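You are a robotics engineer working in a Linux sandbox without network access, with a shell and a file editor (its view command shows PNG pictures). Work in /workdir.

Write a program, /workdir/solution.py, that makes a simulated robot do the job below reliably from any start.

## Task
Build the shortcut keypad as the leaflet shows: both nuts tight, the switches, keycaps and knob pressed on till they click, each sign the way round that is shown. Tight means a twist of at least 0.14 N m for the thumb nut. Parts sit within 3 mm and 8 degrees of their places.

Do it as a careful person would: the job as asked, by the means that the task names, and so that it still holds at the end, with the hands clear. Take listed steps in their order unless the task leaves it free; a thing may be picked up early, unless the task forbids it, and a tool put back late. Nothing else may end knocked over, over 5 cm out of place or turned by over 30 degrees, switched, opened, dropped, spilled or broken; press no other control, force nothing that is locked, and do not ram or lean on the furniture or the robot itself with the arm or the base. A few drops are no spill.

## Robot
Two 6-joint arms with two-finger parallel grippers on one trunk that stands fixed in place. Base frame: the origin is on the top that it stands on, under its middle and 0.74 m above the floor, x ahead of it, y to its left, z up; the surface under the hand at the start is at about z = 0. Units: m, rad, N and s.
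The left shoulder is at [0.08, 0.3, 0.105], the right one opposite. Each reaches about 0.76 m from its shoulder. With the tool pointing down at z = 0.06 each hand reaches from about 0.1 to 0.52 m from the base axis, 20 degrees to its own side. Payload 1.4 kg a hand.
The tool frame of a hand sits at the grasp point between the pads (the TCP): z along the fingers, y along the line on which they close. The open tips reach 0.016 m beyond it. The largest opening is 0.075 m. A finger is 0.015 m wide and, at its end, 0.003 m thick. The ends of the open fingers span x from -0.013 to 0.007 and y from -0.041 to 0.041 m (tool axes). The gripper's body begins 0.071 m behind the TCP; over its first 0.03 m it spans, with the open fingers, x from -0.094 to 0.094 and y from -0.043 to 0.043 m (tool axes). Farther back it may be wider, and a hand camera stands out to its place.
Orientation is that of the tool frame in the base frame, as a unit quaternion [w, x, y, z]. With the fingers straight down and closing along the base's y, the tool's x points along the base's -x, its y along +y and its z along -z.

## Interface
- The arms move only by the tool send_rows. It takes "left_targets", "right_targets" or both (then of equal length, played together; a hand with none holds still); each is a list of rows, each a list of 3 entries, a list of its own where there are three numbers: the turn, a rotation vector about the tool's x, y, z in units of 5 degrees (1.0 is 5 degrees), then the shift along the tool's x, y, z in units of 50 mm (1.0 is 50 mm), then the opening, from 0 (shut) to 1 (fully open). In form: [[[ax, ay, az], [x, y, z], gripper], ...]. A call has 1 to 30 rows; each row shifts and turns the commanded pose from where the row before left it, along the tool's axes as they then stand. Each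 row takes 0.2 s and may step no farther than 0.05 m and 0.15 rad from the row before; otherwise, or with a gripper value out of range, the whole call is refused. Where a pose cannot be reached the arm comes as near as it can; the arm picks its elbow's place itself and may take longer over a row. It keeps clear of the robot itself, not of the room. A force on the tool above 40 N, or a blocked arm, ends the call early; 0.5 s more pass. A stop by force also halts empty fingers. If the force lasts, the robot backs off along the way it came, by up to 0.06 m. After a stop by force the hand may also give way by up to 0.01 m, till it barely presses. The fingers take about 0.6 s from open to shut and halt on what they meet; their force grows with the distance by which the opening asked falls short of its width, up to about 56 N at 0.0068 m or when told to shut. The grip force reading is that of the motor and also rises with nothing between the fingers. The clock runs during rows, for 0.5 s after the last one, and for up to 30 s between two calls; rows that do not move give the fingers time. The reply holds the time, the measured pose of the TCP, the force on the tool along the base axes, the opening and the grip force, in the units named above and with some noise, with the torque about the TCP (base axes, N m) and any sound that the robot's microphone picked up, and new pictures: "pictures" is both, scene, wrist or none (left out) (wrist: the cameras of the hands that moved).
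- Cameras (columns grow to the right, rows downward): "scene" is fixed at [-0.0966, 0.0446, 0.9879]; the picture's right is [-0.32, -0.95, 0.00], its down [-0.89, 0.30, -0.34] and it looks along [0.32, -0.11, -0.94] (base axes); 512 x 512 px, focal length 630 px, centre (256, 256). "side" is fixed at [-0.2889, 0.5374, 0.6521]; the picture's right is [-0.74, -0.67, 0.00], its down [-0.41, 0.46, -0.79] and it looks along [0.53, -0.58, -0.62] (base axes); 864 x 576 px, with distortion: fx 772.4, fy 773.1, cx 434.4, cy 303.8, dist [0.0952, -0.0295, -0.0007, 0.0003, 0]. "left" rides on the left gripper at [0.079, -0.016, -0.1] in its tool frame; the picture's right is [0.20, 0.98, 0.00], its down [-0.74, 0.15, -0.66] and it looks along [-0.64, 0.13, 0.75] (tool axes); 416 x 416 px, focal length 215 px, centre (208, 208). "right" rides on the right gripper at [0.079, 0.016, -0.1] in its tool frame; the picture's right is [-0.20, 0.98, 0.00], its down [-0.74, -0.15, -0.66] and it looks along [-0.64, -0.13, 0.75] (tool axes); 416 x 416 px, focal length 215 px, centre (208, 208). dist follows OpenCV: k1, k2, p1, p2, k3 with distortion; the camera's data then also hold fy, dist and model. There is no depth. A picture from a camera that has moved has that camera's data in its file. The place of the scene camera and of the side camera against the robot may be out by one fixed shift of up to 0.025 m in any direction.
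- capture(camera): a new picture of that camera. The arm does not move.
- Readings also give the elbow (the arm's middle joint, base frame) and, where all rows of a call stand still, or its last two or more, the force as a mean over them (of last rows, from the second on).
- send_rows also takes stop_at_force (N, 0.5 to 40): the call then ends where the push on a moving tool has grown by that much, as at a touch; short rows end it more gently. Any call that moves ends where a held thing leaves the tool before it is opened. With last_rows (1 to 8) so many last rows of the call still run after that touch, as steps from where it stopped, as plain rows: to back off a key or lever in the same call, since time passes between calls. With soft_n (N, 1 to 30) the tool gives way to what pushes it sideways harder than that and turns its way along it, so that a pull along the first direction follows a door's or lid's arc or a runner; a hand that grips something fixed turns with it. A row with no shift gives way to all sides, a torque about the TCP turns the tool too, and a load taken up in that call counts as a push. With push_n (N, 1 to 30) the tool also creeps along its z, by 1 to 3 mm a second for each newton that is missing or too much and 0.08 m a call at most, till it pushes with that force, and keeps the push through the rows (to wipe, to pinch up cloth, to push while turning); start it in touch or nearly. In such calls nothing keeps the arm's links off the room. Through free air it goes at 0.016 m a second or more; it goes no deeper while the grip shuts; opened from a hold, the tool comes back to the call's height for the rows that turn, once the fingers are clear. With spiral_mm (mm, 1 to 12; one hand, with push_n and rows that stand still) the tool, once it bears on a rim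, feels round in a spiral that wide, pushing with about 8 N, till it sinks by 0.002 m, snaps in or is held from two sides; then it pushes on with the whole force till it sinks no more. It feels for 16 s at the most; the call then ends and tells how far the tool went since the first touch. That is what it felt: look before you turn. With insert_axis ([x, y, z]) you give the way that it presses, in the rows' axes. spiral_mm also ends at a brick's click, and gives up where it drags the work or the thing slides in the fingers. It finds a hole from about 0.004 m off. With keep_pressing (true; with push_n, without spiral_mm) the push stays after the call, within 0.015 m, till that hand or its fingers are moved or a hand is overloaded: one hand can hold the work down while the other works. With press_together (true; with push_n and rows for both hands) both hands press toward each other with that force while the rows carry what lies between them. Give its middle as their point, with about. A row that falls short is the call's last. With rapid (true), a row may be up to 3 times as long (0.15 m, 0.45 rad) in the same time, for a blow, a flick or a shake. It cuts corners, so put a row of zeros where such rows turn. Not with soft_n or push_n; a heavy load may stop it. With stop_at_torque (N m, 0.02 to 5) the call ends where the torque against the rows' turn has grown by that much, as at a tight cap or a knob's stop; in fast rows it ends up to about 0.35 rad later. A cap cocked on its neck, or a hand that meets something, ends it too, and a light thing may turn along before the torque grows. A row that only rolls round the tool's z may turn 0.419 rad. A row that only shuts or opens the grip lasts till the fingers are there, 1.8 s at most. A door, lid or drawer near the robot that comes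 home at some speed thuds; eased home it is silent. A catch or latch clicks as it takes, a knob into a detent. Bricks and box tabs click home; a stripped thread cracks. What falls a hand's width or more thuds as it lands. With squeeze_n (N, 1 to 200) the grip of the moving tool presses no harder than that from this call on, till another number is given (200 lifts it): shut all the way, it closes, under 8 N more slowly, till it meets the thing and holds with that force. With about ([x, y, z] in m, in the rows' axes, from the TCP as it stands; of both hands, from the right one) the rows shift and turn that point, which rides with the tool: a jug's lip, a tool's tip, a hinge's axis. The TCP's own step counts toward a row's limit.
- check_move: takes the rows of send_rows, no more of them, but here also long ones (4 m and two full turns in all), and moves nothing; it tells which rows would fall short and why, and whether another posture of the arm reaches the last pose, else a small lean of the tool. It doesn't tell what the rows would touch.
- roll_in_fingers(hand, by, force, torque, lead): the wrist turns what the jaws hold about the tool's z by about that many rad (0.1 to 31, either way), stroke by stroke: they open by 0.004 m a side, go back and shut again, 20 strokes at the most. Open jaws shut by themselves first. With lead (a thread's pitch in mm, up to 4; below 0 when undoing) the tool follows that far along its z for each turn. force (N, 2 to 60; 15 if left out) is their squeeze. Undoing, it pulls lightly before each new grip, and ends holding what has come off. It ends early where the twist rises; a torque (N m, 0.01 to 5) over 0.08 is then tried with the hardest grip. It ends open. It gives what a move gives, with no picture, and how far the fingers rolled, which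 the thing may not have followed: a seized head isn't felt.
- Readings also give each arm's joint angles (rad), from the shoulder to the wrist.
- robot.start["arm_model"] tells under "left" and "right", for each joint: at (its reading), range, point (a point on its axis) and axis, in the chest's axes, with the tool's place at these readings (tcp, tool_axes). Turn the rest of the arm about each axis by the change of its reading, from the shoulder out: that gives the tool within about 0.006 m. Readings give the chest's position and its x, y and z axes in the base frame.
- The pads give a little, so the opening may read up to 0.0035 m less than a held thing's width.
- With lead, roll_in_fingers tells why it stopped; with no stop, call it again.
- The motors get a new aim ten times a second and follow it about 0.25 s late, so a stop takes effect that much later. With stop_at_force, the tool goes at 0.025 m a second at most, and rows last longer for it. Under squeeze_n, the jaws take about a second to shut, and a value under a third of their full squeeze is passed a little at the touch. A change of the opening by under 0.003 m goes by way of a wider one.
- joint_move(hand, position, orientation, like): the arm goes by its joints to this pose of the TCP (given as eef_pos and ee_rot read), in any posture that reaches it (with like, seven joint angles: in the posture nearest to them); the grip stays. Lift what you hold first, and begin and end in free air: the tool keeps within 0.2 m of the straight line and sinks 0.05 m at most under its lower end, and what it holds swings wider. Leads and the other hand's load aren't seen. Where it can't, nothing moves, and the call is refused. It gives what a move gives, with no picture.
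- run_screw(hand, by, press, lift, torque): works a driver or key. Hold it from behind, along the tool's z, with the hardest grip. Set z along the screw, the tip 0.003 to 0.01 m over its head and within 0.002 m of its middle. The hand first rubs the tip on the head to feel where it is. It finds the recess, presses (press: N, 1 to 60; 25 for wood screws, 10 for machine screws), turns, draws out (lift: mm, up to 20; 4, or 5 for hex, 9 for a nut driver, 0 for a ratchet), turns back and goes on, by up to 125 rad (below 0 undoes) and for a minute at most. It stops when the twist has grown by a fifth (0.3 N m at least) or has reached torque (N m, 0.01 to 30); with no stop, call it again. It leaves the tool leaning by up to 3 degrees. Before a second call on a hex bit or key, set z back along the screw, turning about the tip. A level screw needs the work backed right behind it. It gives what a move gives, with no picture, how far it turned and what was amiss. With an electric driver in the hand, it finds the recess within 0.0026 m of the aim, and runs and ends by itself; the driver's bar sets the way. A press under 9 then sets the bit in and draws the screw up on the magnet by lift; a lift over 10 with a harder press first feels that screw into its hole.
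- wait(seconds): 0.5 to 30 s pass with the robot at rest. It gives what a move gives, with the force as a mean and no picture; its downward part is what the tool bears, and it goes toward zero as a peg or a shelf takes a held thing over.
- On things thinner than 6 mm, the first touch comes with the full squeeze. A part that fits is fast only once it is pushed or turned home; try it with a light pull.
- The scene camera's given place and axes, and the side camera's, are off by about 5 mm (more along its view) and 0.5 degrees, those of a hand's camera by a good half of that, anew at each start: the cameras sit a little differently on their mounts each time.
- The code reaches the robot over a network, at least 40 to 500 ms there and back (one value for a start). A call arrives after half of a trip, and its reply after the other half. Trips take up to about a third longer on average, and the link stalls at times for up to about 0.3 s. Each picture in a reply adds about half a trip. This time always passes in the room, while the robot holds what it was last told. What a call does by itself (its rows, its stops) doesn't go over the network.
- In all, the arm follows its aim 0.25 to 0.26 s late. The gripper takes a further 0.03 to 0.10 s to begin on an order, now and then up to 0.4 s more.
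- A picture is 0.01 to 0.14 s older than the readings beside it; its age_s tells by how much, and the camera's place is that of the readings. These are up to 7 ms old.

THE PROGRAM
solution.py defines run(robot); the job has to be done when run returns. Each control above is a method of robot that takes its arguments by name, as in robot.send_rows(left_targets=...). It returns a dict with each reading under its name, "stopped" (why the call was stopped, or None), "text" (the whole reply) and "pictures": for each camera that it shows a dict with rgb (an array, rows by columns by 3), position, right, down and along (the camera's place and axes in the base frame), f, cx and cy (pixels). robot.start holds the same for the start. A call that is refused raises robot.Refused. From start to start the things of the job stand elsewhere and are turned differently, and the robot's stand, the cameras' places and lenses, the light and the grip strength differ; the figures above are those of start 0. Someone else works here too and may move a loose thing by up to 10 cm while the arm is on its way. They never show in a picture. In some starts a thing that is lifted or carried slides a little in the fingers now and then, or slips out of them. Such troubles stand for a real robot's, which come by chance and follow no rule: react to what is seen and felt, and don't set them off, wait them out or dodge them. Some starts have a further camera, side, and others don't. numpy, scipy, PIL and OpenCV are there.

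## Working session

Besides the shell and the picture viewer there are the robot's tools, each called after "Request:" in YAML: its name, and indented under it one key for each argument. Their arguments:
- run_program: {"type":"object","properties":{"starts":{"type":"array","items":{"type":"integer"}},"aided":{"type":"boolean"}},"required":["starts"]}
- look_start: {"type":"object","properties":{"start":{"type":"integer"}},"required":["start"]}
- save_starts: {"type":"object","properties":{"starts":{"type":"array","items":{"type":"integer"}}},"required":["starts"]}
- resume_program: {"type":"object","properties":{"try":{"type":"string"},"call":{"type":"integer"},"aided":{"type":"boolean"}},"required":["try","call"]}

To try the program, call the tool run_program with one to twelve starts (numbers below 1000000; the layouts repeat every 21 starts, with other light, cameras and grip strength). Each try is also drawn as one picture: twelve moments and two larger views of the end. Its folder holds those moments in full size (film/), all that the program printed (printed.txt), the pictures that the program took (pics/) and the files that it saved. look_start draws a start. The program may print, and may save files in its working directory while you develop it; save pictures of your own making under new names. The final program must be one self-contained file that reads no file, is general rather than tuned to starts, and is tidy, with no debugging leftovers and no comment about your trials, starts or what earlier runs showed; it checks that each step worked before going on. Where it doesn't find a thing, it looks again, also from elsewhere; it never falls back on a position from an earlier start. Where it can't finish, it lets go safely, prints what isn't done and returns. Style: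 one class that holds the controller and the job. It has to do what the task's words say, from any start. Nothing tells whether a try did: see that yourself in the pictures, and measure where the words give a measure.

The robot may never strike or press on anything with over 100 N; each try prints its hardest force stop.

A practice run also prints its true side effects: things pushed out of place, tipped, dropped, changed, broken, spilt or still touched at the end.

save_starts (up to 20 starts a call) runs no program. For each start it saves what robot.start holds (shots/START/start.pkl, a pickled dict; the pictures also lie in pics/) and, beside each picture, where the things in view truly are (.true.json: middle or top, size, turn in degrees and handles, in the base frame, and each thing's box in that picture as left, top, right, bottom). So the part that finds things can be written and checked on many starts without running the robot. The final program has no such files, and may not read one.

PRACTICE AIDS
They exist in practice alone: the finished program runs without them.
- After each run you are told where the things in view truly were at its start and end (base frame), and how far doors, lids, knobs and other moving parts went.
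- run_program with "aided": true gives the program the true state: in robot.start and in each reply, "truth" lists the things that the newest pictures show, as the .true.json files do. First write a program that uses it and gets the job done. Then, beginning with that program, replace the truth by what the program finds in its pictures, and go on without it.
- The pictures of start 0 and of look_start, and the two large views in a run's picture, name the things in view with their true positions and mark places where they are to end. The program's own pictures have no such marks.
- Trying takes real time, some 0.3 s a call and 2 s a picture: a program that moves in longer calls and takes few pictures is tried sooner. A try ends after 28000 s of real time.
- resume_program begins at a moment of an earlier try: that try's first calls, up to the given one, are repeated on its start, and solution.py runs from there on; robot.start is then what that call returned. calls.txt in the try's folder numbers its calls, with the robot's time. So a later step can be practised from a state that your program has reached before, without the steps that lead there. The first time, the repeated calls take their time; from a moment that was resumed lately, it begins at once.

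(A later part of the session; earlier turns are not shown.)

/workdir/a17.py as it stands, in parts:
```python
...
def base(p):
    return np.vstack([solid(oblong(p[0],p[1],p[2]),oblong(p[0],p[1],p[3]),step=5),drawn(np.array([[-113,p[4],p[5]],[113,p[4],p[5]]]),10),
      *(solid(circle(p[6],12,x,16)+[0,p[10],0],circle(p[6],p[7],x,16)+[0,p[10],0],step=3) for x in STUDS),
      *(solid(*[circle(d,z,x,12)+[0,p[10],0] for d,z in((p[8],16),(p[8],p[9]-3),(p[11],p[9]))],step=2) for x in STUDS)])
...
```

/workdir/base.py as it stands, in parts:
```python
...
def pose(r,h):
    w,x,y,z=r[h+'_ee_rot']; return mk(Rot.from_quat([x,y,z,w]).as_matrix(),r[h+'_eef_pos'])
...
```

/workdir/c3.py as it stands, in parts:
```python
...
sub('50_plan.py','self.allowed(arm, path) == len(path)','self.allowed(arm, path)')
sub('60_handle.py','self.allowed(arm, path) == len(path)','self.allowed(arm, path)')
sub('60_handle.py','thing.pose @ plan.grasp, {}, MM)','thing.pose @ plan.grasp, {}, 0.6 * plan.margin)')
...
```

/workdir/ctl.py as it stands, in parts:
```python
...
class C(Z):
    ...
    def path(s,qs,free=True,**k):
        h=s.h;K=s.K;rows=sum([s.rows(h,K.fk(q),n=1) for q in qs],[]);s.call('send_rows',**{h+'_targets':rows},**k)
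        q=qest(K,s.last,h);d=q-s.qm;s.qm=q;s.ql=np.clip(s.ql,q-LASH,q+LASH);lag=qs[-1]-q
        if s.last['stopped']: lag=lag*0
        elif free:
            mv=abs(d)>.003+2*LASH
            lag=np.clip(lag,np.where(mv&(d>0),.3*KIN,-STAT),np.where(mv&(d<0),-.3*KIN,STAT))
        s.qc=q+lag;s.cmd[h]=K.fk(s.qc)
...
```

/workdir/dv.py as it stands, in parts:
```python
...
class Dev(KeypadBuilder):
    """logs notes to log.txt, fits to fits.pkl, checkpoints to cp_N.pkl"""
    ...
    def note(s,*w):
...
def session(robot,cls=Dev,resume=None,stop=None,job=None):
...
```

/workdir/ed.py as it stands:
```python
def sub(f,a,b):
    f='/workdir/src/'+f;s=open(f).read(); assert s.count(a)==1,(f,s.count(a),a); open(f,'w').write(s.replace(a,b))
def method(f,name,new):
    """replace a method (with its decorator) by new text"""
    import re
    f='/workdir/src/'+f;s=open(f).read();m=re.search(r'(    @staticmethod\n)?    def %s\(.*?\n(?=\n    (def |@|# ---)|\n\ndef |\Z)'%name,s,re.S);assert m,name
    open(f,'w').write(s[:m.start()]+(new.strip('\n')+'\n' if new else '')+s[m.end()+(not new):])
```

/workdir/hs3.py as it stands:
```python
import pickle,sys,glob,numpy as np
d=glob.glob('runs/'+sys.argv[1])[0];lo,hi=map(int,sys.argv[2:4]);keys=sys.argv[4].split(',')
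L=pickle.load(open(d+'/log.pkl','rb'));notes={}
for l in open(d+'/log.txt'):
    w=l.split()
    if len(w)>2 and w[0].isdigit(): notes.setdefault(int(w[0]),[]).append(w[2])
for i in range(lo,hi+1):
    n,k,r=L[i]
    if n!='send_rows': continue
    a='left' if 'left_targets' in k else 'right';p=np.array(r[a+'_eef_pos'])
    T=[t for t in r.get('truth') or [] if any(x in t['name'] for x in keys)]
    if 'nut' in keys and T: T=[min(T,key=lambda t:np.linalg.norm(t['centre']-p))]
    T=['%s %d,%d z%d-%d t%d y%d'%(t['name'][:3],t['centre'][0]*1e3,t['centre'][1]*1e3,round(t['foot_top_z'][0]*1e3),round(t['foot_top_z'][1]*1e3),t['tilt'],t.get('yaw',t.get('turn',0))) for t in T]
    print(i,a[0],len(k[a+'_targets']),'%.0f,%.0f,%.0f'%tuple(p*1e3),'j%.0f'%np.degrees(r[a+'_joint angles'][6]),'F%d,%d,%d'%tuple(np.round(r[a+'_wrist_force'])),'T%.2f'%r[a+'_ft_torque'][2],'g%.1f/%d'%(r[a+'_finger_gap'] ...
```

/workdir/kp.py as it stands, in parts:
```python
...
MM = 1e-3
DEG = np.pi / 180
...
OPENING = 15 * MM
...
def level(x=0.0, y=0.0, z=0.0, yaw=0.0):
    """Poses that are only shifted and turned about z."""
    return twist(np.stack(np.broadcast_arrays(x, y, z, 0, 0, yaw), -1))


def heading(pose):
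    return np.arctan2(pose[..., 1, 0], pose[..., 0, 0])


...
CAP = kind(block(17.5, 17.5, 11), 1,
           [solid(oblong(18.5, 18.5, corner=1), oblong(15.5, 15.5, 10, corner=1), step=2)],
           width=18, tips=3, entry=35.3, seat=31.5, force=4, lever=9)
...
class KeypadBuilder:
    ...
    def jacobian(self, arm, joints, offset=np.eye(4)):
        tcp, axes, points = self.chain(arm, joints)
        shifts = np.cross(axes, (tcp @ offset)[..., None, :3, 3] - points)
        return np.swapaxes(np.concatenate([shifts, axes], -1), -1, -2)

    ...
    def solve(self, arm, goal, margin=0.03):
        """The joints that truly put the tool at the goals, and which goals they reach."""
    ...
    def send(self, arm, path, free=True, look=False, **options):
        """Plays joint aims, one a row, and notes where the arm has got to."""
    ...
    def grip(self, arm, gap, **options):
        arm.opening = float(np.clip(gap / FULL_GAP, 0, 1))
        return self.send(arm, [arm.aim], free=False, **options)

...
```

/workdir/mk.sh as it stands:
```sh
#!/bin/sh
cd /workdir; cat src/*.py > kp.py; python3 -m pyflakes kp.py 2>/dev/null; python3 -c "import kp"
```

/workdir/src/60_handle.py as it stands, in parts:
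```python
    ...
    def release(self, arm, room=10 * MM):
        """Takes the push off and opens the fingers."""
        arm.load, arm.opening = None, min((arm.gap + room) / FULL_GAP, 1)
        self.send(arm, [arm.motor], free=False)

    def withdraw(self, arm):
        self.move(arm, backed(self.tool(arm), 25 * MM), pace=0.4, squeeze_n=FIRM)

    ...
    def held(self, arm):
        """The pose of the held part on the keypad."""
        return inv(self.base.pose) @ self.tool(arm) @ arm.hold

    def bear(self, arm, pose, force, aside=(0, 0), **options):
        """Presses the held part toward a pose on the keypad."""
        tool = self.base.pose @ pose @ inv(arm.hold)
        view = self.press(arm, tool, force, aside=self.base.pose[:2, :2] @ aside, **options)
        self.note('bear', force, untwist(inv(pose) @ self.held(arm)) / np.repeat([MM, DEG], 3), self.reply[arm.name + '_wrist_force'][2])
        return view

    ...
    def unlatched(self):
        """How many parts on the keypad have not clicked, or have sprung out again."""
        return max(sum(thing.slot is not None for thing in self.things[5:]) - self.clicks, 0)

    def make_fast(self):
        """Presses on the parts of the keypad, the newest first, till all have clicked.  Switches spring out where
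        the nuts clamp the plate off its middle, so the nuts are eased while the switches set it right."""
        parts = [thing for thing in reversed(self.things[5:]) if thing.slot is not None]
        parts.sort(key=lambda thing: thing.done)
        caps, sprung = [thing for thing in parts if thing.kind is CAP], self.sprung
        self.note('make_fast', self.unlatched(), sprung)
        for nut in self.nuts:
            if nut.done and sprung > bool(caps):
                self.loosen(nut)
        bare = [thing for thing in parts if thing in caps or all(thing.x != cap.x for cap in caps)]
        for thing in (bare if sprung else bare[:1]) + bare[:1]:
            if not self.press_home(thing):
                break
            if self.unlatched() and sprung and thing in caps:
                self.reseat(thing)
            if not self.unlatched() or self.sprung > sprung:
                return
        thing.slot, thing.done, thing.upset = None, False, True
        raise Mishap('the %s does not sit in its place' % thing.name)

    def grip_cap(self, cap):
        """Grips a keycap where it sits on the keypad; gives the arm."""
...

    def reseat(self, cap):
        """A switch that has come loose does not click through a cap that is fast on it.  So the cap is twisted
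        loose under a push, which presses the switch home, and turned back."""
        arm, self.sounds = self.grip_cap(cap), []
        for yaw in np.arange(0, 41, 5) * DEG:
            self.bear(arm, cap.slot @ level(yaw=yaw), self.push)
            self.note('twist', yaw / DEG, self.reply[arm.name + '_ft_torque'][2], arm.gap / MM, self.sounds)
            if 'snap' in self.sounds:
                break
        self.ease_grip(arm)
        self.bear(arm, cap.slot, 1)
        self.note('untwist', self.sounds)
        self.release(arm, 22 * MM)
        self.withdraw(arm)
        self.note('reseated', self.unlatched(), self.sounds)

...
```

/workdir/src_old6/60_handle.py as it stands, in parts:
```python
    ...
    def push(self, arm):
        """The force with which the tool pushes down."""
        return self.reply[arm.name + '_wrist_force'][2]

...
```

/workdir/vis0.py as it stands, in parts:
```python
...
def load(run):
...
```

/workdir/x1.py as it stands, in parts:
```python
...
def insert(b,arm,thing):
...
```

```bash
cd /workdir && python - <<'E'
from ed import *
method('60_handle.py','reseat','''    def reseat(self, cap):
        """Works a switch that has come loose under its cap back into its socket, by twisting under a push."""
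        arm, self.sounds = self.grip_cap(cap), []
        for yaw in np.arange(0, 41, 5) * DEG:
            self.bear(arm, cap.slot @ level(yaw=yaw), self.push)
            self.note('twist', yaw / DEG, self.reply[arm.name + '_ft_torque'][2], arm.gap / MM, self.held(arm)[2, 3] / MM, self.sounds)
            if 'snap' in self.sounds:
                break
        if self.mode: self.grip(arm, CAP.width + OPENING)  # DEV
        self.release(arm, 22 * MM - OPENING * self.mode)
        self.withdraw(arm)
        self.note('reseated', self.unlatched(), self.sounds)
''')
sub('60_handle.py',"for thing in (bare if sprung else bare[:1]) + bare[:1]:","for thing in bare[:1] + (bare if sprung else []) + bare[:1]:")
E
./mk.sh
cat > exp064.py <<'E'
import sys,os;sys.path.insert(0,'/workdir')
from dv import *
S=int(os.getcwd().split('start')[-1])
class Exp(Dev):
    limit=850;mode=0
    def show(s,tag):
        r=s.robot.capture(camera='scene')
        s.note(tag,s.mode,s.push,s.unlatched(),[(t['name'][:3],int(round(t['foot_top_z'][0]*1e3)),t.get('yaw')) for t in r.get('truth') or [] if any(k in t['name'] for k in('purple','yellow','keypad base'))])
    def build(s):
        s.cur='board';T=s.things;cap=T[12];rest=[t for t in T[6:]]
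        for t in rest+s.nuts: t.done=True
        clear,s.stand_clear=s.stand_clear,lambda:None
        note,s.note=s.note,lambda *w:None if w[0]=='checkpoint' else note(*w)
        Dev.build(s)
        for t in s.nuts+[cap]: t.done=False
        Dev.build(s);s.cur=cap.name
        for k in range(S,S+30):
            s.mode=k%2;s.push=[7,11][k//2%2];s.sprung=0
            if not s.unlatched():
                arm=s.grip_cap(cap);n=s.sprung
                s.bear(arm,level(*s.held(arm)[:2,3],CAP.seat,heading(s.held(arm))),4);aim=arm.aim.copy()
                spin=np.linalg.solve(s.jacobian(arm,arm.link,arm.hold),[0,0,0,*(s.base.pose[:3,1]*DEG)])
                for a in (2,-2,3,-3,4,-4,6,-6):
                    if s.sprung>n: break
                    s.send(arm,np.linspace(arm.aim,aim+a*spin,4)[1:],free=False)
                s.send(arm,np.linspace(arm.aim,aim,4)[1:],free=False);s.release(arm,22*MM);s.withdraw(arm)
                s.note('PROVOKED',s.unlatched())
            if s.unlatched(): s.reseat(cap);s.show('RESEATED')
def run(robot): session(robot,Exp)
E
cp exp064.py solution.py
```

```text
(no output)
```

Request:
run_program:
  starts: [149,148,154,155]
  aided: true

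```text
start 149: the program ran to its end; ended at 1268 s after 852 calls; force stops 0; side effects: none; picture: runs/064_start149/film.png
truly, at the start (base frame, m): keypad base middle [0.234, -0.091, 0.019], turned -98.0 degrees; circuit board middle [0.354, -0.097, 0.019], turned -87.0 degrees; switch plate middle [0.45, -0.099, 0.012], turned -83.0 degrees; thumb nut middle [0.293, 0.19, 0.007], turned 117.0 degrees; thumb nut middle [0.172, 0.1, 0.007], turned -40.0 degrees; red key switch middle [0.343, 0.067, 0.008], turned 141.0 degrees; blue key switch middle [0.152, -0.017, 0.008], turned 84.0 degrees; yellow key switch middle [0.224, 0.099, 0.008], turned 83.0 degrees; green key switch middle [0.44, 0.115, 0.008], turned 96.0 degrees; brown key switch middle [0.329, 0.243, 0.008], turned 48.0 degrees; teal keycap middle [0.147, -0.178, 0.006], turned 31.0 degrees; orange keycap middle [0.207, -0.33, 0.006], turned 109.0 degrees; purple keycap middle [0.094, -0.134, 0.006], turned 49.0 degrees; pink keycap middle [0.428, -0.251, 0.006], turned 31.0 degrees; cream keycap middle [0.338, -0.415, 0.006], turned -48.0 degrees; knurled knob middle [0.3, -0.303, 0.009], turned -97.0 degrees
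truly, at the end (base frame, m): keypad base middle [0.233, -0.091, 0.019], turned -99.0 degrees; circuit board middle [0.24, -0.093, 0.027], turned -99.0 degrees; switch plate middle [0.24, -0.093, 0.023], turned -99.0 degrees; thumb nut middle [0.255, 0.002, 0.032], turned 73.0 degrees; thumb nut middle [0.225, -0.186, 0.032], turned -81.0 degrees; red key switch middle [0.343, 0.067, 0.008], turned 141.0 degrees; blue key switch middle [0.152, -0.017, 0.008], turned 84.0 degrees; yellow key switch middle [0.242, -0.081, 0.028], turned -175.0 degrees; green key switch middle [0.44, 0.115, 0.008], turned 96.0 degrees; brown key switch middle [0.329, 0.243, 0.008], turned 48.0 degrees; teal keycap middle [0.147, -0.178, 0.006], turned 31.0 degrees; orange keycap middle [0.207, -0.33, 0.006], turned 109.0 degrees; purple keycap middle [0.242, -0.081, 0.037], turned -94.0 degrees; pink keycap middle [0.428, -0.251, 0.006], turned 31.0 degrees; cream keycap middle [0.338, -0.415, 0.006], turned -48.0 degrees; knurled knob middle [0.3, -0.303, 0.009], turned -97.0 degrees
Trying again: the board slipped out of the fingers
cpu 51

start 148: the program ran to its end; ended at 1105 s after 851 calls; force stops 0; side effects: none; picture: runs/064_start148/film.png
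truly, at the start (base frame, m): keypad base middle [0.118, -0.071, 0.019], turned 93.0 degrees; circuit board middle [0.346, -0.059, 0.019], turned -87.0 degrees; switch plate middle [0.435, -0.059, 0.012], turned -91.0 degrees; thumb nut middle [0.439, 0.083, 0.007], turned -23.0 degrees; thumb nut middle [0.153, 0.262, 0.007], turned 134.0 degrees; red key switch middle [0.228, 0.185, 0.008], turned -138.0 degrees; blue key switch middle [0.187, -0.191, 0.008], turned -149.0 degrees; yellow key switch middle [0.242, -0.004, 0.008], turned 76.0 degrees; green key switch middle [0.333, 0.195, 0.008], turned -159.0 degrees; brown key switch middle [0.384, 0.224, 0.008], turned 126.0 degrees; teal keycap middle [0.031, -0.102, 0.006], turned 130.0 degrees; orange keycap middle [0.441, -0.281, 0.006], turned 76.0 degrees; purple keycap middle [0.195, -0.046, 0.006], turned 128.0 degrees; pink keycap middle [0.242, -0.353, 0.006], turned 48.0 degrees; cream keycap middle [0.286, -0.296, 0.006], turned -52.0 degrees; knurled knob middle [0.227, -0.131, 0.009], turned 48.0 degrees
truly, at the end (base frame, m): keypad base middle [0.117, -0.069, 0.019], turned 92.0 degrees; circuit board middle [0.109, -0.069, 0.027], turned 92.0 degrees; switch plate middle [0.109, -0.069, 0.023], turned -88.0 degrees; thumb nut middle [0.113, -0.164, 0.032], turned 39.0 degrees; thumb nut middle [0.107, 0.025, 0.032], turned 131.0 degrees; red key switch middle [0.228, 0.185, 0.008], turned -138.0 degrees; blue key switch middle [0.187, -0.191, 0.008], turned -149.0 degrees; yellow key switch middle [0.11, -0.081, 0.028], turned 107.0 degrees; green key switch middle [0.333, 0.195, 0.008], turned -159.0 degrees; brown key switch middle [0.384, 0.224, 0.008], turned 126.0 degrees; teal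 keycap middle [0.031, -0.102, 0.006], turned 130.0 degrees; orange keycap middle [0.441, -0.281, 0.006], turned 76.0 degrees; purple keycap middle [0.11, -0.081, 0.037], turned 96.0 degrees; pink keycap middle [0.242, -0.353, 0.006], turned 48.0 degrees; cream keycap middle [0.286, -0.296, 0.006], turned -52.0 degrees; knurled knob middle [0.227, -0.131, 0.009], turned 48.0 degrees
cpu 46

start 154: the program ran to its end; ended at 1234 s after 856 calls; force stops 0; side effects: none; picture: runs/064_start154/film.png
truly, at the start (base frame, m): keypad base middle [0.248, 0.164, 0.019], turned -88.0 degrees; circuit board middle [0.362, 0.27, 0.018], turned 74.0 degrees; switch plate middle [0.424, 0.194, 0.012], turned -97.0 degrees; thumb nut middle [0.11, 0.218, 0.007], turned -30.0 degrees; thumb nut middle [0.165, 0.267, 0.007], turned -56.0 degrees; red key switch middle [0.158, 0.127, 0.008], turned 171.0 degrees; blue key switch middle [0.222, 0.328, 0.008], turned -24.0 degrees; yellow key switch middle [0.398, 0.485, 0.008], turned 75.0 degrees; green key switch middle [0.451, 0.34, 0.008], turned -58.0 degrees; brown key switch middle [0.183, 0.445, 0.008], turned -142.0 degrees; teal keycap middle [0.317, 0.036, 0.006], turned 131.0 degrees; orange keycap middle [0.249, 0.0, 0.006], turned 75.0 degrees; purple keycap middle [0.401, -0.021, 0.006], turned -180.0 degrees; pink keycap middle [0.221, -0.098, 0.006], turned 108.0 degrees; cream keycap middle [0.046, 0.159, 0.006], turned -148.0 degrees; knurled knob middle [0.119, -0.013, 0.009], turned 148.0 degrees
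truly, at the end (base frame, m): keypad base middle [0.248, 0.164, 0.019], turned -88.0 degrees; circuit board middle [0.255, 0.164, 0.027], turned -89.0 degrees; switch plate middle [0.255, 0.164, 0.023], turned -88.0 degrees; thumb nut middle [0.252, 0.259, 0.032], turned -58.0 degrees; thumb nut middle [0.257, 0.069, 0.032], turned -83.0 degrees; red key switch middle [0.158, 0.127, 0.008], turned 171.0 degrees; yellow key switch middle [0.255, 0.176, 0.028], turned 16.0 degrees; green key switch middle [0.451, 0.34, 0.008], turned -58.0 degrees; brown key switch middle [0.183, 0.445, 0.008], turned -142.0 degrees; teal keycap middle [0.317, 0.036, 0.006], turned 131.0 degrees; orange keycap middle [0.249, 0.0, 0.006], turned 75.0 degrees; purple keycap middle [0.255, 0.176, 0.037], turned -85.0 degrees; pink keycap middle [0.221, -0.098, 0.006], turned 108.0 degrees; cream keycap middle [0.046, 0.159, 0.006], turned -148.0 degrees; knurled knob middle [0.119, -0.013, 0.009], turned 148.0 degrees; amplifier chassis middle [0.31, -0.52, 0.054], turned -90.0 degrees
cpu 52

start 155: the program ran to its end; ended at 1374 s after 818 calls; force stops 1, the hardest at 40 N; side effects: kp plate is still touched; picture: runs/064_start155/film.png
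truly, at the start (base frame, m): keypad base middle [0.245, -0.097, 0.019], turned -88.0 degrees; circuit board middle [0.347, -0.05, 0.019], turned -90.0 degrees; switch plate middle [0.444, -0.081, 0.012], turned -91.0 degrees; thumb nut middle [0.156, -0.057, 0.007], turned -140.0 degrees; thumb nut middle [0.171, 0.258, 0.007], turned -149.0 degrees; red key switch middle [0.336, 0.105, 0.008], turned 78.0 degrees; blue key switch middle [0.416, 0.086, 0.008], turned 12.0 degrees; yellow key switch middle [0.044, 0.104, 0.008], turned 140.0 degrees; green key switch middle [0.457, 0.051, 0.008], turned 83.0 degrees; brown key switch middle [0.306, 0.195, 0.008], turned 145.0 degrees; teal keycap middle [0.415, -0.248, 0.006], turned -149.0 degrees; orange keycap middle [0.226, -0.363, 0.006], turned 136.0 degrees; purple keycap middle [0.317, -0.233, 0.006], turned 66.0 degrees; pink keycap middle [0.149, -0.106, 0.006], turned -177.0 degrees; cream keycap middle [0.37, -0.318, 0.006], turned 175.0 degrees; knurled knob middle [0.249, -0.278, 0.009], turned 130.0 degrees
truly, at the end (base frame, m): keypad base middle [0.244, -0.097, 0.019], turned -88.0 degrees; circuit board middle [0.251, -0.096, 0.027], turned -88.0 degrees; switch plate middle [0.251, -0.096, 0.023], turned -88.0 degrees; thumb nut middle [0.248, -0.002, 0.032], turned -176.0 degrees; thumb nut middle [0.254, -0.192, 0.032], turned 118.0 degrees; red key switch middle [0.336, 0.105, 0.008], turned 78.0 degrees; blue key switch middle [0.416, 0.086, 0.008], turned 12.0 degrees; yellow key switch middle [0.251, -0.084, 0.029], turned 92.0 degrees; green key switch middle [0.457, 0.051, 0.008], turned 83.0 degrees; brown key switch middle [0.306, 0.195, 0.008], turned 145.0 degrees; teal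 keycap middle [0.415, -0.248, 0.006], turned -149.0 degrees; orange keycap middle [0.226, -0.363, 0.006], turned 136.0 degrees; purple keycap middle [0.251, -0.084, 0.039], turned -87.0 degrees; pink keycap middle [0.149, -0.106, 0.006], turned -177.0 degrees; cream keycap middle [0.37, -0.318, 0.006], turned 175.0 degrees; knurled knob middle [0.249, -0.278, 0.009], turned 130.0 degrees
Trying again: the plate is not between the fingers
Stopped: the right arm was stopped: stopped in row 1 (right hand): the force on the tool passed its limit at 40 N (the readings are from after the stop); the commanded pose is now the measured one
The keypad is built.
cpu 51
```

```bash
cd /workdir && cat > rs.py <<'E'
import sys,glob
for d in sorted(glob.glob('runs/'+sys.argv[1])):
    print('==',d);tw=[]
    for l in open(d+'/log.txt'):
        w=l.split()
        if len(w)<3: continue
        if w[2]=='twist': tw.append(w[3:])
        if w[2]=='reseated': last=' '.join(w[4:])
        if w[2]=='RESEATED':
            print(w[0],'mode',w[3],'push',w[4],'unl',w[5],last,'| end',tw[-1][0],'T',' '.join('%d'%(-100*float(t[1])) for t in tw),'z',tw[-1][3],' '.join(tw[-1][4:]),'|',''.join(w[6:]).replace("'",''));tw=[]
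        if w[2] in('PROVOKED','MISHAP','STUCK'): print('  ',l[:90].strip())
E
python rs.py '064*'
```

```text
== runs/064_start148
   567 799s PROVOKED 1
589 mode 0 push 7 unl 1 [] | end 40.0 T 3 7 11 20 30 32 39 39 30 z 30.3 [] | [(key,0,92.0),(yel,21,93.0),(pur,33,93.0)]
615 mode 1 push 7 unl 0 ['snap'] | end 40.0 T 1 9 8 17 30 37 36 43 83 z 30.9 ['snap'] | [(key,0,92.0),(yel,20,105.0),(pur,32,105.0)]
   637 883s PROVOKED 0
   660 907s PROVOKED 0
   683 932s PROVOKED 0
   705 955s PROVOKED 0
   730 980s PROVOKED 0
   753 1003s PROVOKED 0
   778 1029s PROVOKED 1
802 mode 0 push 7 unl 0 ['snap'] | end 30.0 T 10 25 31 33 36 42 76 z 30.9 ['snap'] | [(key,0,92.0),(yel,20,107.0),(pur,32,96.0)]
   824 1079s PROVOKED 0
   847 1103s PROVOKED 0
== runs/064_start149
   48 127s MISHAP the board slipped out of the fingers [] | z10-29 t0 [353.0 -99.0]
   470 792s PROVOKED 1
493 mode 1 push 7 unl 1 ['snap', 'pop'] | end 25.0 T 2 7 16 21 33 66 z 31.0 ['snap'] | [(key,0,-99.0),(yel,20,170.0),(pur,32,-101.0)]
517 mode 0 push 11 unl 0 ['snap'] | end 25.0 T -2 7 10 23 35 73 z 30.0 ['snap'] | [(key,0,-99.0),(yel,20,-180.0),(pur,32,-90.0)]
   540 881s PROVOKED 0
   563 909s PROVOKED 1
585 mode 0 push 7 unl 0 ['snap'] | end 30.0 T 4 6 16 25 34 37 79 z 30.5 ['snap'] | [(key,0,-99.0),(yel,20,-180.0),(pur,32,-90.0)]
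   610 970s PROVOKED 1
632 mode 1 push 7 unl 1 ['snap', 'pop'] | end 30.0 T 3 6 11 21 34 43 83 z 31.1 ['snap'] | [(key,0,-99.0),(yel,20,169.0),(pur,32,-101.0)]
659 mode 0 push 11 unl 0 ['snap'] | end 25.0 T -1 7 8 20 31 70 z 30.2 ['snap'] | [(key,0,-99.0),(yel,20,180.0),(pur,32,-91.0)]
   682 1061s PROVOKED 0
   708 1092s PROVOKED 0
   733 1123s PROVOKED 0
   757 1151s PROVOKED 1
777 mode 0 push 11 unl 0 ['snap'] | end 30.0 T 8 18 30 36 36 46 80 z 31.0 ['snap'] | [(key,0,-99.0),(yel,20,-175.0),(pur,32,-94.0)]
   801 1209s PROVOKED 0
   825 1237s PROVOKED 0
   848 1265s PROVOKED 0
== runs/064_start154
   588 875s PROVOKED 1
610 mode 0 push 11 unl 0 ['snap'] | end 40.0 T -2 9 12 24 30 37 47 38 38 z 29.8 ['snap'] | [(key,0,-88.0),(yel,20,16.0),(pur,32,-73.0)]
   633 941s PROVOKED 0
   658 974s PROVOKED 0
   684 1008s PROVOKED 0
   708 1041s PROVOKED 0
   731 1072s PROVOKED 0
   756 1104s PROVOKED 0
   780 1135s PROVOKED 0
   806 1169s PROVOKED 0
   829 1199s PROVOKED 0
== runs/064_start155
   88 195s MISHAP the plate is not between the fingers [] | z18-36 t0 [252.0 -96.0]
   509 902s PROVOKED 1
533 mode 1 push 11 unl 1 ['snap', 'pop'] | end 35.0 T -2 8 12 21 35 36 39 37 z 30.3 ['snap'] | [(key,0,-88.0),(yel,21,92.0),(pur,33,-88.0)]
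555 mode 0 push 7 unl 1 [] | end 40.0 T -2 9 10 22 33 37 38 41 32 z 30.6 [] | [(key,0,-88.0),(yel,20,91.0),(pur,32,-88.0)]
579 mode 1 push 7 unl 1 [] | end 40.0 T 4 2 8 21 32 33 36 38 32 z 30.7 [] | [(key,0,-88.0),(yel,20,92.0),(pur,32,-88.0)]
605 mode 0 push 11 unl 1 [] | end 40.0 T 0 10 13 20 36 33 42 39 32 z 30.1 [] | [(key,0,-88.0),(yel,21,91.0),(pur,33,-88.0)]
629 mode 1 push 11 unl 1 [] | end 40.0 T 2 7 10 25 34 43 37 42 37 z 30.4 [] | [(key,0,-88.0),(yel,20,92.0),(pur,32,-88.0)]
654 mode 0 push 7 unl 1 [] | end 40.0 T -3 7 13 20 28 34 36 42 36 z 30.6 [] | [(key,0,-88.0),(yel,20,90.0),(pur,32,-89.0)]
677 mode 1 push 7 unl 1 ['snap', 'pop'] | end 25.0 T -1 6 9 22 35 47 z 30.4 ['snap'] | [(key,0,-88.0),(yel,20,92.0),(pur,32,-88.0)]
702 mode 0 push 11 unl 1 [] | end 40.0 T -2 11 13 25 35 37 43 44 36 z 30.0 [] | [(key,0,-88.0),(yel,20,92.0),(pur,32,-88.0)]
725 mode 1 push 11 unl 1 [] | end 40.0 T -3 7 12 18 36 39 39 43 37 z 30.4 [] | [(key,0,-88.0),(yel,20,93.0),(pur,32,-87.0)]
748 mode 0 push 7 unl 1 [] | end 40.0 T 1 5 12 19 33 34 37 45 36 z 30.2 [] | [(key,0,-88.0),(yel,20,92.0),(pur,32,-88.0)]
772 mode 1 push 7 unl 1 [] | end 40.0 T -1 7 11 22 24 37 45 38 35 z 30.9 [] | [(key,0,-88.0),(yel,21,91.0),(pur,33,-88.0)]
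797 mode 0 push 11 unl 1 [] | end 40.0 T -4 4 13 21 35 39 43 39 40 z 29.9 [] | [(key,0,-88.0),(yel,20,90.0),(pur,32,-89.0)]
   818 1374s STUCK the right arm was stopped: stopped in row 1 (right hand): the force on the
```

```bash
cd /workdir; python hs3.py 061_start148 946 957 orange,blue; python hs3.py 061_start148 1070 1079 orange,blue; python - <<'E'
import pickle,glob,numpy as np
for d in sorted(glob.glob('runs/061*')):
    try: L=pickle.load(open(d+'/log.pkl','rb'))
    except Exception: continue
    c='';n=0
    for l in open(d+'/log.txt'):
        w=l.split()
        if len(w)<3: continue
        if w[2]=='checkpoint': c=' '.join(w[3:]);n=0
        if w[2]=='sunk': n+=1
        if w[2]=='eased' and 'cap' in c:
            i=int(w[0]);_,k,r=L[i];a='left' if 'left_targets' in k else 'right'
            print(d[14:],c[:4],n,l[l.index('['):l.index(']')+1],'F',np.round(r[a+'_wrist_force']).astype(int),'T',np.round(np.array(r[a+'_ft_torque'])*100).astype(int),'g%.1f/%d'%(r[a+'_finger_gap']*1e3,r[a+'_finger_force']),r.get('heard'),L[i+1][2].get('heard') or '');n=0
E
```

```text
946 r 2 440,-284,17 j-67 F0,0,-1 T0.01 g33.1/0   blu 111,-106 z20-35 t0 y-177;ora 441,-281 z0-11 t0 y76 before
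947 r 1 440,-284,17 j-67 F0,0,1 T-0.01 g17.0/35   blu 111,-106 z20-35 t0 y-177;ora 441,-281 z0-11 t0 y76 gap
948 r 2 439,-285,47 j-67 F0,1,-1 T0.01 g17.0/33   blu 111,-106 z20-35 t0 y-177;ora 440,-281 z29-41 t1 y76 
950 r 18 113,-109,71 j-14 F1,-1,1 T0.05 g17.0/34   blu 111,-106 z20-35 t0 y-177;ora 112,-104 z51-62 t1 y92 load,keypad
951 r 1 113,-110,71 j-14 F0,-1,0 T0.02 g17.7/6   blu 111,-106 z20-35 t0 y-177;ora 112,-105 z50-62 t1 y92 
952 r 2 113,-110,62 j-14 F0,1,0 T-0.01 g17.7/6   blu 111,-106 z20-35 t0 y-177;ora 112,-105 z41-53 t1 y93 keypad,trim
953 r 1 113,-109,62 j-14 F1,1,1 T-0.04 g17.7/6   blu 111,-106 z20-35 t0 y-177;ora 112,-104 z41-53 t1 y93 trim,aligned
954 r 4 113,-110,53 j-14 F0,0,-1 T0.00 g17.9/7 snap, pop  blu 112,-106 z20-36 t2 y-177;ora 112,-105 z32-44 t2 y93 descend,sunk,eased
955 r 1 113,-110,53 j-14 F0,0,0 T0.04 g39.9/0   blu 112,-106 z20-35 t0 y-177;ora 112,-106 z32-43 t0 y92 
956 r 2 113,-111,76 j-15 F0,1,0 T0.01 g39.9/0   blu 112,-106 z20-35 t0 y-177;ora 112,-106 z32-43 t0 y92 left,make_fast
1070 r 2 112,-104,64 j-14 F1,1,0 T0.03 g17.0/6   blu 112,-106 z20-35 t0 y-177;ora 111,-103 z41-52 t1 y92 keypad,trim
1071 r 1 112,-106,63 j-14 F0,1,1 T-0.02 g17.0/6   blu 112,-106 z20-35 t0 y-177;ora 111,-104 z39-51 t1 y92 trim
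1072 r 1 113,-106,63 j-14 F0,0,-1 T0.00 g17.0/6   blu 112,-106 z20-35 t0 y-177;ora 112,-104 z39-51 t1 y92 trim
1073 r 1 113,-106,63 j-14 F0,-2,0 T0.02 g17.0/7   blu 112,-106 z20-35 t0 y-177;ora 112,-104 z39-51 t1 y92 trim
1074 r 1 114,-105,63 j-14 F-1,1,0 T0.00 g17.0/7   blu 112,-106 z20-35 t0 y-177;ora 112,-103 z40-51 t2 y92 trim
1075 r 1 113,-106,63 j-14 F0,0,0 T-0.02 g17.0/7   blu 112,-106 z20-35 t0 y-177;ora 112,-104 z39-51 t1 y92 trim,aligned
1076 r 4 112,-107,55 j-14 F1,1,-2 T-0.01 g17.0/7 snap  blu 111,-106 z20-35 t0 y-177;ora 111,-106 z32-44 t2 y92 descend,sunk,eased
1077 r 1 113,-107,55 j-14 F0,0,0 T0.00 g39.1/0 pop  blu 112,-106 z20-35 t0 y-177;ora 112,-106 z32-43 t0 y92 
1078 r 2 113,-108,80 j-14 F-1,0,-1 T0.03 g39.1/0   blu 112,-106 z20-35 t0 y-177;ora 112,-106 z32-43 t0 y92 left,make_fast
130 teal 1 [-0.1 -0.4 0.3 -0.2 0.3 0.2] F [ 1 -1  1] T [0 1 3] g17.8/5 snap 
130 oran 1 [0.1 -0.4 -0.3 -0.8 0.6 0.0] F [ 0 -1  4] T [-1 -8  1] g17.6/6 snap 
130 purp 1 [0.4 -0.1 -1.1 -0.7 0.5 0.0] F [ 0 -2  0] T [-2 -2 -3] g17.5/5 snap 
130 pink 1 [-0.5 -0.5 -1.5 -1.5 0.7 0.2] F [ 0 -1  1] T [ 2 -5 -4] g17.3/5 snap 
130 crea 1 [0.1 -0.3 -0.6 -0.8 0.4 0.2] F [-1 -1  2] T [-2 -4 -2] g17.7/5 snap 
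137 teal 1 [0.3 -0.1 0.5 -0.2 -0.7 -0.3] F [ 0 -1  1] T [1 0 0] g17.7/5 snap 
137 oran 1 [1.5 0.4 0.5 -0.1 -1.3 -0.4] F [ 0 -2  4] T [ 3 -2  1] g17.6/6 snap 
137 purp 1 [0.9 0.0 0.2 -1.0 -0.9 0.0] F [0 1 4] T [ 7  0 -1] g17.2/6 snap 
137 pink 1 [0.5 0.7 0.3 -0.0 -0.6 0.0] F [ 1  0 -1] T [-3  4 -1] g17.7/5 snap 
137 crea 1 [1.0 -0.5 -0.1 -0.8 -0.7 0.1] F [ 0 -2  3] T [ 2 -3  0] g17.7/6 snap 
147 teal 1 [-0.4 0.2 -1.1 -0.0 -0.6 -0.1] F [0 0 0] T [1 4 0] g17.7/6 snap 
147 oran 1 [0.8 -0.2 -2.1 -0.4 0.3 -0.2] F [-1  1  3] T [ 0 -5  1] g17.5/6 snap 
147 purp 1 [-0.0 -0.4 -1.2 -0.4 0.9 -0.0] F [ 0  0 -1] T [0 0 6] g17.9/6 snap 
147 pink 1 [0.4 0.2 -1.4 -0.2 0.6 0.3] F [0 1 1] T [-2  3 -3] g17.4/8 snap 
147 crea 1 [0.2 -0.1 -0.8 0.6 0.6 -0.5] F [0 2 1] T [-6  2 -1] g17.5/5 snap 
148 teal 1 [0.0 0.3 -0.1 0.3 1.4 0.2] F [ 0 -1  4] T [3 0 0] g17.9/6 snap 
148 oran 1 [-0.2 -0.3 0.1 0.2 0.8 -0.1] F [ 0  0 -1] T [-2  1  0] g17.9/7 snap, pop 
148 oran 1 [-0.9 0.1 0.4 0.2 0.6 -0.8] F [ 1  1 -2] T [ 0  0 -1] g17.0/7 snap pop
149 teal 1 [-0.5 0.0 0.1 0.3 0.9 -0.4] F [-2  1  0] T [-1  7  1] g17.7/5 snap 
149 oran 1 [-0.1 -0.2 -1.5 -0.2 -1.2 0.0] F [-1 -1  4] T [ 5  3 -1] g17.7/6 snap 
149 purp 1 [-0.1 0.6 -1.8 -0.2 -1.3 -0.0] F [-1  0  0] T [ 1 -1  0] g17.5/6 snap 
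149 pink 1 [-1.6 -0.3 -1.6 0.1 0.1 0.1] F [0 0 1] T [-7  2 -3] g17.7/5 snap 
149 crea 1 [-0.2 0.4 -0.7 -0.4 -0.9 -0.0] F [-2 -1  3] T [ 3 -6  2] g17.8/6 snap 
150 teal 1 [0.6 0.0 0.9 0.1 -0.7 -0.4] F [-1 -1  2] T [7 1 1] g17.7/7 snap 
150 oran 1 [0.6 0.2 -1.0 -0.0 0.5 0.1] F [0 2 3] T [-2  1 -1] g17.9/6 snap 
150 purp 1 [0.5 0.7 -1.6 -0.0 0.7 -0.3] F [0 1 2] T [-1 -2  0] g17.6/6 snap 
150 pink 1 [0.3 0.5 -1.6 0.3 0.7 -0.2] F [0 1 0] T [-2  3  5] g17.6/6 snap 
150 crea 1 [-0.1 -0.2 -0.7 -0.5 -0.8 -0.1] F [ 0  0 -1] T [-3 -3 -3] g17.9/6 snap 
154 teal 1 [-0.6 -0.4 -0.7 -1.0 0.2 -0.5] F [0 1 0] T [-2  4  1] g17.6/5 snap 
154 oran 1 [-0.7 -0.7 -0.6 -1.1 0.3 0.7] F [-1  1  1] T [-3  0 -2] g17.7/5 snap 
154 purp 1 [-0.1 -1.0 -0.1 -0.7 0.4 -0.2] F [-1  0 -1] T [3 0 0] g17.5/6 snap 
154 pink 1 [0.7 -0.5 -1.2 -0.9 0.6 0.2] F [0 0 4] T [-5 -2  0] g17.9/5 snap 
154 crea 1 [0.3 -0.7 -0.8 -0.7 0.7 -0.3] F [-1  0  3] T [-7 -5 -2] g17.9/6 snap 
155 teal 1 [0.9 -0.2 0.6 -0.5 -0.9 -0.1] F [-2 -1  1] T [ 2  3 -1] g17.5/5 snap 
155 oran 1 [0.4 0.1 -0.2 -0.7 -1.1 -0.1] F [-1 -1  0] T [-2  1  0] g17.6/6 snap 
155 purp 1 [0.4 -0.3 -0.4 -0.7 -1.2 -0.2] F [-1  0  0] T [ 2 -4 -3] g17.8/6 snap 
155 pink 1 [0.4 -0.1 -0.9 -1.0 -1.1 -0.2] F [-1 -2  3] T [ 3 -7  2] g17.7/6 snap 
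155 crea 1 [-0.3 -0.0 -0.6 -0.7 -0.7 -0.4] F [-1  0  2] T [ 4  4 -1] g17.7/5 snap 
156 teal 1 [0.3 -0.7 0.1 -0.6 -0.9 0.2] F [-2 -1  0] T [ 2  1 -1] g17.8/5 snap 
156 oran 1 [0.1 -0.1 -0.6 -0.1 -0.7 0.2] F [-1  0  4] T [1 3 0] g17.9/5 snap 
156 purp 1 [0.9 -0.2 0.6 -1.0 -0.7 -0.2] F [-1 -1  1] T [ 4 -4 -1] g17.2/7 snap 
156 pink 1 [0.7 -0.5 -0.4 -0.3 -0.7 -0.1] F [ 0 -1  1] T [1 0 0] g17.7/7 snap 
156 crea 1 [0.2 -0.5 -0.7 -1.1 -0.2 -0.2] F [0 0 1] T [-3 -2  3] g17.7/8 snap 
159 teal 1 [-0.6 -0.1 -0.6 -0.3 0.8 -0.8] F [-1  0  3] T [-4  1  1] g18.0/6 snap 
159 oran 1 [-0.6 0.1 -0.5 -1.0 1.1 -0.4] F [-3 -1  1] T [0 1 1] g17.7/6 snap 
159 purp 1 [-0.5 -0.3 -1.0 -0.7 1.0 0.0] F [ 1  2 -1] T [ 3 -3  0] g17.6/6 snap 
159 pink 1 [-0.5 -0.3 -0.6 -0.2 0.8 -0.1] F [ 0  0 -1] T [5 1 0] g17.9/6 snap 
159 crea 1 [-0.9 -0.3 -0.3 -0.7 0.8 0.1] F [-1  1  3] T [2 1 3] g17.7/6 snap 
```

```bash
cd /workdir && grep -n -A32 "def take_off" src_061/60_handle.py; for x in "150 1046 1056" "154 984 994" "155 971 981" "159 1053 1063" "156 992 1001"; do set -- $x; echo == $1; python hs3.py 061_start$1 $2 $3 cream,brown | cut -c1-150; done
```

```text
419:    def take_off(self, cap):
420-        """Pulls a keycap off a switch that has come loose beneath it, as that will not click through the cap.  A
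421-        twist jams the switch in the plate meanwhile."""
422-        arm, sprung = self.grip_cap(cap), self.sprung
423-        for yaw, rise in grid([18 * DEG, 30 * DEG], np.arange(4) * 3 * MM).T:
424-            self.move(arm, cap.pose @ level(0, 0, rise, yaw) @ inv(arm.hold), pace=0.3, free=False)
425-            self.note('pull', yaw / DEG, rise / MM, untwist(inv(cap.slot) @ self.held(arm)) / np.repeat([MM, DEG], 3), self.reply[arm.name + '_wrist_force'][2], self.reply[arm.name + '_ft_torque'][2])
426-            if self.sprung > sprung:
427-                arm.load, cap.slot, cap.done, self.sprung = cap, None, False, 1
428-                next(thing for thing in self.things[5:] if thing.x == cap.x).done = False
429-                return self.put_aside(arm)
430-        self.bear(arm, cap.slot, CAP.force)
431-        raise Stuck('the switch under the %s has come loose' % cap.name)
432-
433-    # ------------------------------------------------------------------ the nuts
434-
435-    def stroke_poses(self, nut, height, yaws):
436-        return self.base.pose @ level(nut.x, 0, height, yaws) @ inv(TIPS)
437-
438-    def stroke_range(self, nut):
439-        """The arm with the longest run of turns, clockwise from above, in which it can work on a nut."""
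440-        yaws, options = -np.arange(72) * 5 * DEG, []
441-        tools = self.stroke_poses(nut, 0.028, yaws)
442-        for arm in self.arms:
443-            joints, efforts = self.solve(arm, tools)[0], self.effort(arm, nut, tools, OPENING)
444-            for count, start in itertools.product((35, 28, 21, 14), range(0, 72, 2)):
445-                window = (start + np.arange(count)) % 72
446-                if abs(np.diff(joints[window, 5])).max() < 1:
447-                    cost = efforts[window].max() + 150 / count + (arm is not self.busy)
448-                    options.append((cost, arm, joints[window[::3]], yaws[start] + yaws[:count]))
449-        for cost, arm, path, window in sorted(options, key=lambda option: option[0]):
450-            self.make_way(arm)
451-            path = np.vstack([np.linspace(arm.aim, self.hub(arm, path[0]), 4)[1:], path])
== 150
1046 r 1 224,-48,53 j-33 F0,0,1 T0.04 g32.5/0   bro 223,-49 z20-35 t0 y-177;cre 223,-49 z32-43 t0 y-88 trim
1047 r 1 223,-47,52 j-33 F-1,0,0 T0.00 g32.5/0   bro 223,-49 z20-35 t0 y-177;cre 223,-49 z32-43 t0 y-88 trim
1048 r 1 224,-47,52 j-33 F0,1,0 T-0.02 g17.2/34   bro 223,-49 z20-35 t0 y-177;cre 223,-49 z32-43 t0 y-88 
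1049 r 8 223,-47,52 j-48 F1,1,0 T-0.25 g17.1/35   bro 223,-49 z20-35 t0 y-165;cre 223,-49 z31-43 t0 y-72 pull
1050 r 1 223,-47,53 j-48 F0,0,-2 T-0.33 g17.2/34   bro 223,-49 z20-35 t0 y-165;cre 223,-49 z32-43 t0 y-72 pull
1051 r 1 224,-47,56 j-49 F0,0,-2 T0.00 g17.2/35 pop  bro 223,-49 z22-38 t1 y-175;cre 223,-49 z35-46 t0 y-71 pull
1052 r 2 224,-48,80 j-49 F-1,0,0 T0.04 g17.8/0   bro 223,-48 z21-36 t0 y-177;cre 223,-49 z59-70 t0 y-70 
1055 r 26 302,63,42 j93 F1,1,0 T0.04 g17.0/34   bro 223,-48 z21-36 t0 y-177;cre 302,63 z20-32 t1 y135 
1056 r 9 301,56,21 j93 F0,1,8 T0.04 g17.0/34   bro 223,-48 z21-36 t0 y-177;cre 301,56 z0-11 t1 y135 
== 154
984 l 1 252,122,51 j-39 F1,-2,0 T0.02 g32.9/0   bro 254,128 z20-35 t0 y-178;cre 254,128 z32-43 t0 y-89 trim
985 l 1 252,122,51 j-39 F1,-1,1 T0.01 g32.9/0   bro 254,128 z20-35 t0 y-178;cre 254,128 z32-43 t0 y-89 trim
986 l 1 252,123,50 j-39 F0,-1,-1 T0.05 g17.1/36   bro 254,128 z20-35 t0 y-179;cre 254,128 z32-43 t0 y-89 
987 l 9 252,124,49 j-25 F0,1,1 T-0.28 g17.1/36   bro 254,128 z20-35 t0 y-166;cre 254,128 z32-43 t0 y-73 pull
988 l 1 252,124,50 j-25 F-1,0,-1 T-0.26 g17.1/36   bro 254,128 z20-35 t0 y-166;cre 254,128 z32-43 t0 y-73 pull
989 l 1 252,123,54 j-24 F0,-1,0 T0.00 g17.1/36 pop  bro 254,127 z22-39 t5 y-176;cre 255,127 z35-46 t0 y-72 pull
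990 l 2 253,122,76 j-24 F0,1,0 T0.03 g17.1/36   bro 254,128 z21-36 t0 y-178;cre 256,126 z58-69 t0 y-72 
993 l 15 349,33,33 j39 F0,0,1 T0.00 g17.1/36   bro 254,128 z21-36 t0 y-178;cre 350,38 z15-26 t1 y-1 
994 l 7 347,36,17 j39 F1,-2,9 T-0.04 g17.1/35   bro 254,128 z21-36 t0 y-178;cre 349,41 z0-11 t1 y-1 
== 155
971 r 2 254,-134,51 j-46 F0,-1,0 T0.00 g33.3/0   bro 252,-133 z20-35 t0 y-89;cre 252,-133 z32-43 t0 y-89 trim
972 r 1 254,-133,51 j-46 F1,0,1 T-0.01 g33.3/0   bro 252,-133 z20-35 t0 y-89;cre 252,-133 z32-43 t0 y-89 trim
973 r 1 253,-134,50 j-46 F0,0,1 T0.00 g17.2/36   bro 252,-133 z19-36 t2 y-88;cre 252,-133 z31-43 t2 y-89 
974 r 8 254,-133,50 j-60 F0,1,1 T-0.30 g17.2/36   bro 252,-133 z20-36 t2 y-77;cre 252,-133 z31-43 t2 y-73 pull
975 r 1 254,-134,51 j-61 F-1,1,-1 T-0.32 g17.2/36   bro 252,-133 z20-36 t2 y-77;cre 252,-133 z32-43 t2 y-73 pull
976 r 1 254,-134,54 j-62 F0,0,0 T-0.06 g16.9/36 pop  bro 252,-133 z23-39 t3 y-85;cre 252,-133 z35-47 t2 y-72 pull
977 r 2 254,-135,78 j-62 F-1,-1,0 T0.03 g16.9/36 snap  bro 252,-133 z47-63 t2 y-84;cre 252,-133 z59-71 t2 y-72 
980 r 20 371,-317,35 j-1 F0,1,1 T0.04 g16.9/36   bro 373,-316 z5-21 t2 y163;cre 373,-316 z17-29 t2 y175 
981 r 6 370,-317,29 j-1 F1,1,16 T0.00 g16.9/36   bro 372,-316 z-1-15 t1 y163;cre 372,-316 z11-23 t2 y175 
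== 159
1053 l 2 272,74,53 j-37 F0,-1,2 T0.00 g33.1/0   bro 273,73 z20-35 t0 y1;cre 273,73 z32-43 t0 y-88 trim
1054 l 1 272,74,52 j-37 F0,1,1 T-0.02 g33.1/0   bro 273,73 z20-35 t0 y1;cre 273,73 z32-43 t0 y-88 trim
1055 l 1 272,74,52 j-37 F0,0,0 T-0.01 g17.1/34   bro 273,73 z20-35 t0 y1;cre 273,73 z32-43 t0 y-88 
1056 l 9 271,74,52 j-23 F-2,2,0 T-0.29 g17.1/34   bro 273,73 z20-35 t0 y13;cre 273,73 z32-43 t0 y-73 pull
1057 l 1 271,75,52 j-23 F-1,1,-4 T-0.43 g17.2/34 snap  bro 273,73 z20-35 t0 y10;cre 273,73 z32-43 t0 y-74 pull
1058 l 1 272,73,57 j-22 F0,-1,-1 T-0.04 g17.2/35 pop  bro 273,73 z20-35 t0 y9;cre 274,71 z36-48 t0 y-73 pull
1059 l 2 272,73,81 j-22 F0,0,-1 T0.00 g17.2/34   bro 273,73 z20-35 t0 y9;cre 274,71 z60-71 t0 y-72 
1062 l 19 358,-29,42 j87 F0,0,0 T0.01 g17.1/35   bro 273,73 z20-35 t0 y9;cre 358,-28 z20-31 t1 y43 
1063 l 9 357,-23,21 j87 F-2,0,7 T0.00 g17.1/34   bro 273,73 z20-35 t0 y9;cre 357,-23 z0-11 t1 y43 
== 156
992 r 1 242,-146,65 j-40 F0,0,-1 T0.05 g33.0/0   bro 243,-150 z20-35 t0 y-91;cre 243,-150 z32-43 t0 y-91 
993 r 2 243,-144,52 j-40 F0,0,1 T0.01 g33.0/0   bro 243,-150 z20-35 t0 y-91;cre 243,-150 z32-43 t0 y-91 trim
994 r 1 243,-144,52 j-40 F0,0,0 T-0.02 g17.1/33   bro 244,-150 z19-35 t1 y-91;cre 244,-150 z31-43 t1 y-92 
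995 r 9 242,-144,52 j-55 F1,1,0 T-0.27 g17.1/33   bro 244,-150 z20-35 t1 y-79;cre 244,-150 z31-43 t2 y-75 pull
996 r 1 242,-144,53 j-55 F0,-1,-1 T-0.04 g17.1/34 pop  bro 244,-150 z20-35 t1 y-89;cre 244,-150 z32-43 t2 y-75 pull
997 r 2 242,-147,76 j-56 F0,-1,-1 T0.03 g17.1/33 snap  bro 243,-151 z43-59 t2 y-89;cre 243,-151 z55-67 t2 y-74 
1000 r 24 296,-340,34 j23 F0,0,1 T-0.03 g17.1/33   bro 296,-337 z4-20 t2 y130;cre 296,-337 z16-28 t2 y146 
1001 r 5 295,-341,28 j23 F0,0,18 T-0.04 g17.1/33   bro 295,-337 z-1-15 t1 y130;cre 295,-337 z11-23 t2 y145 
```

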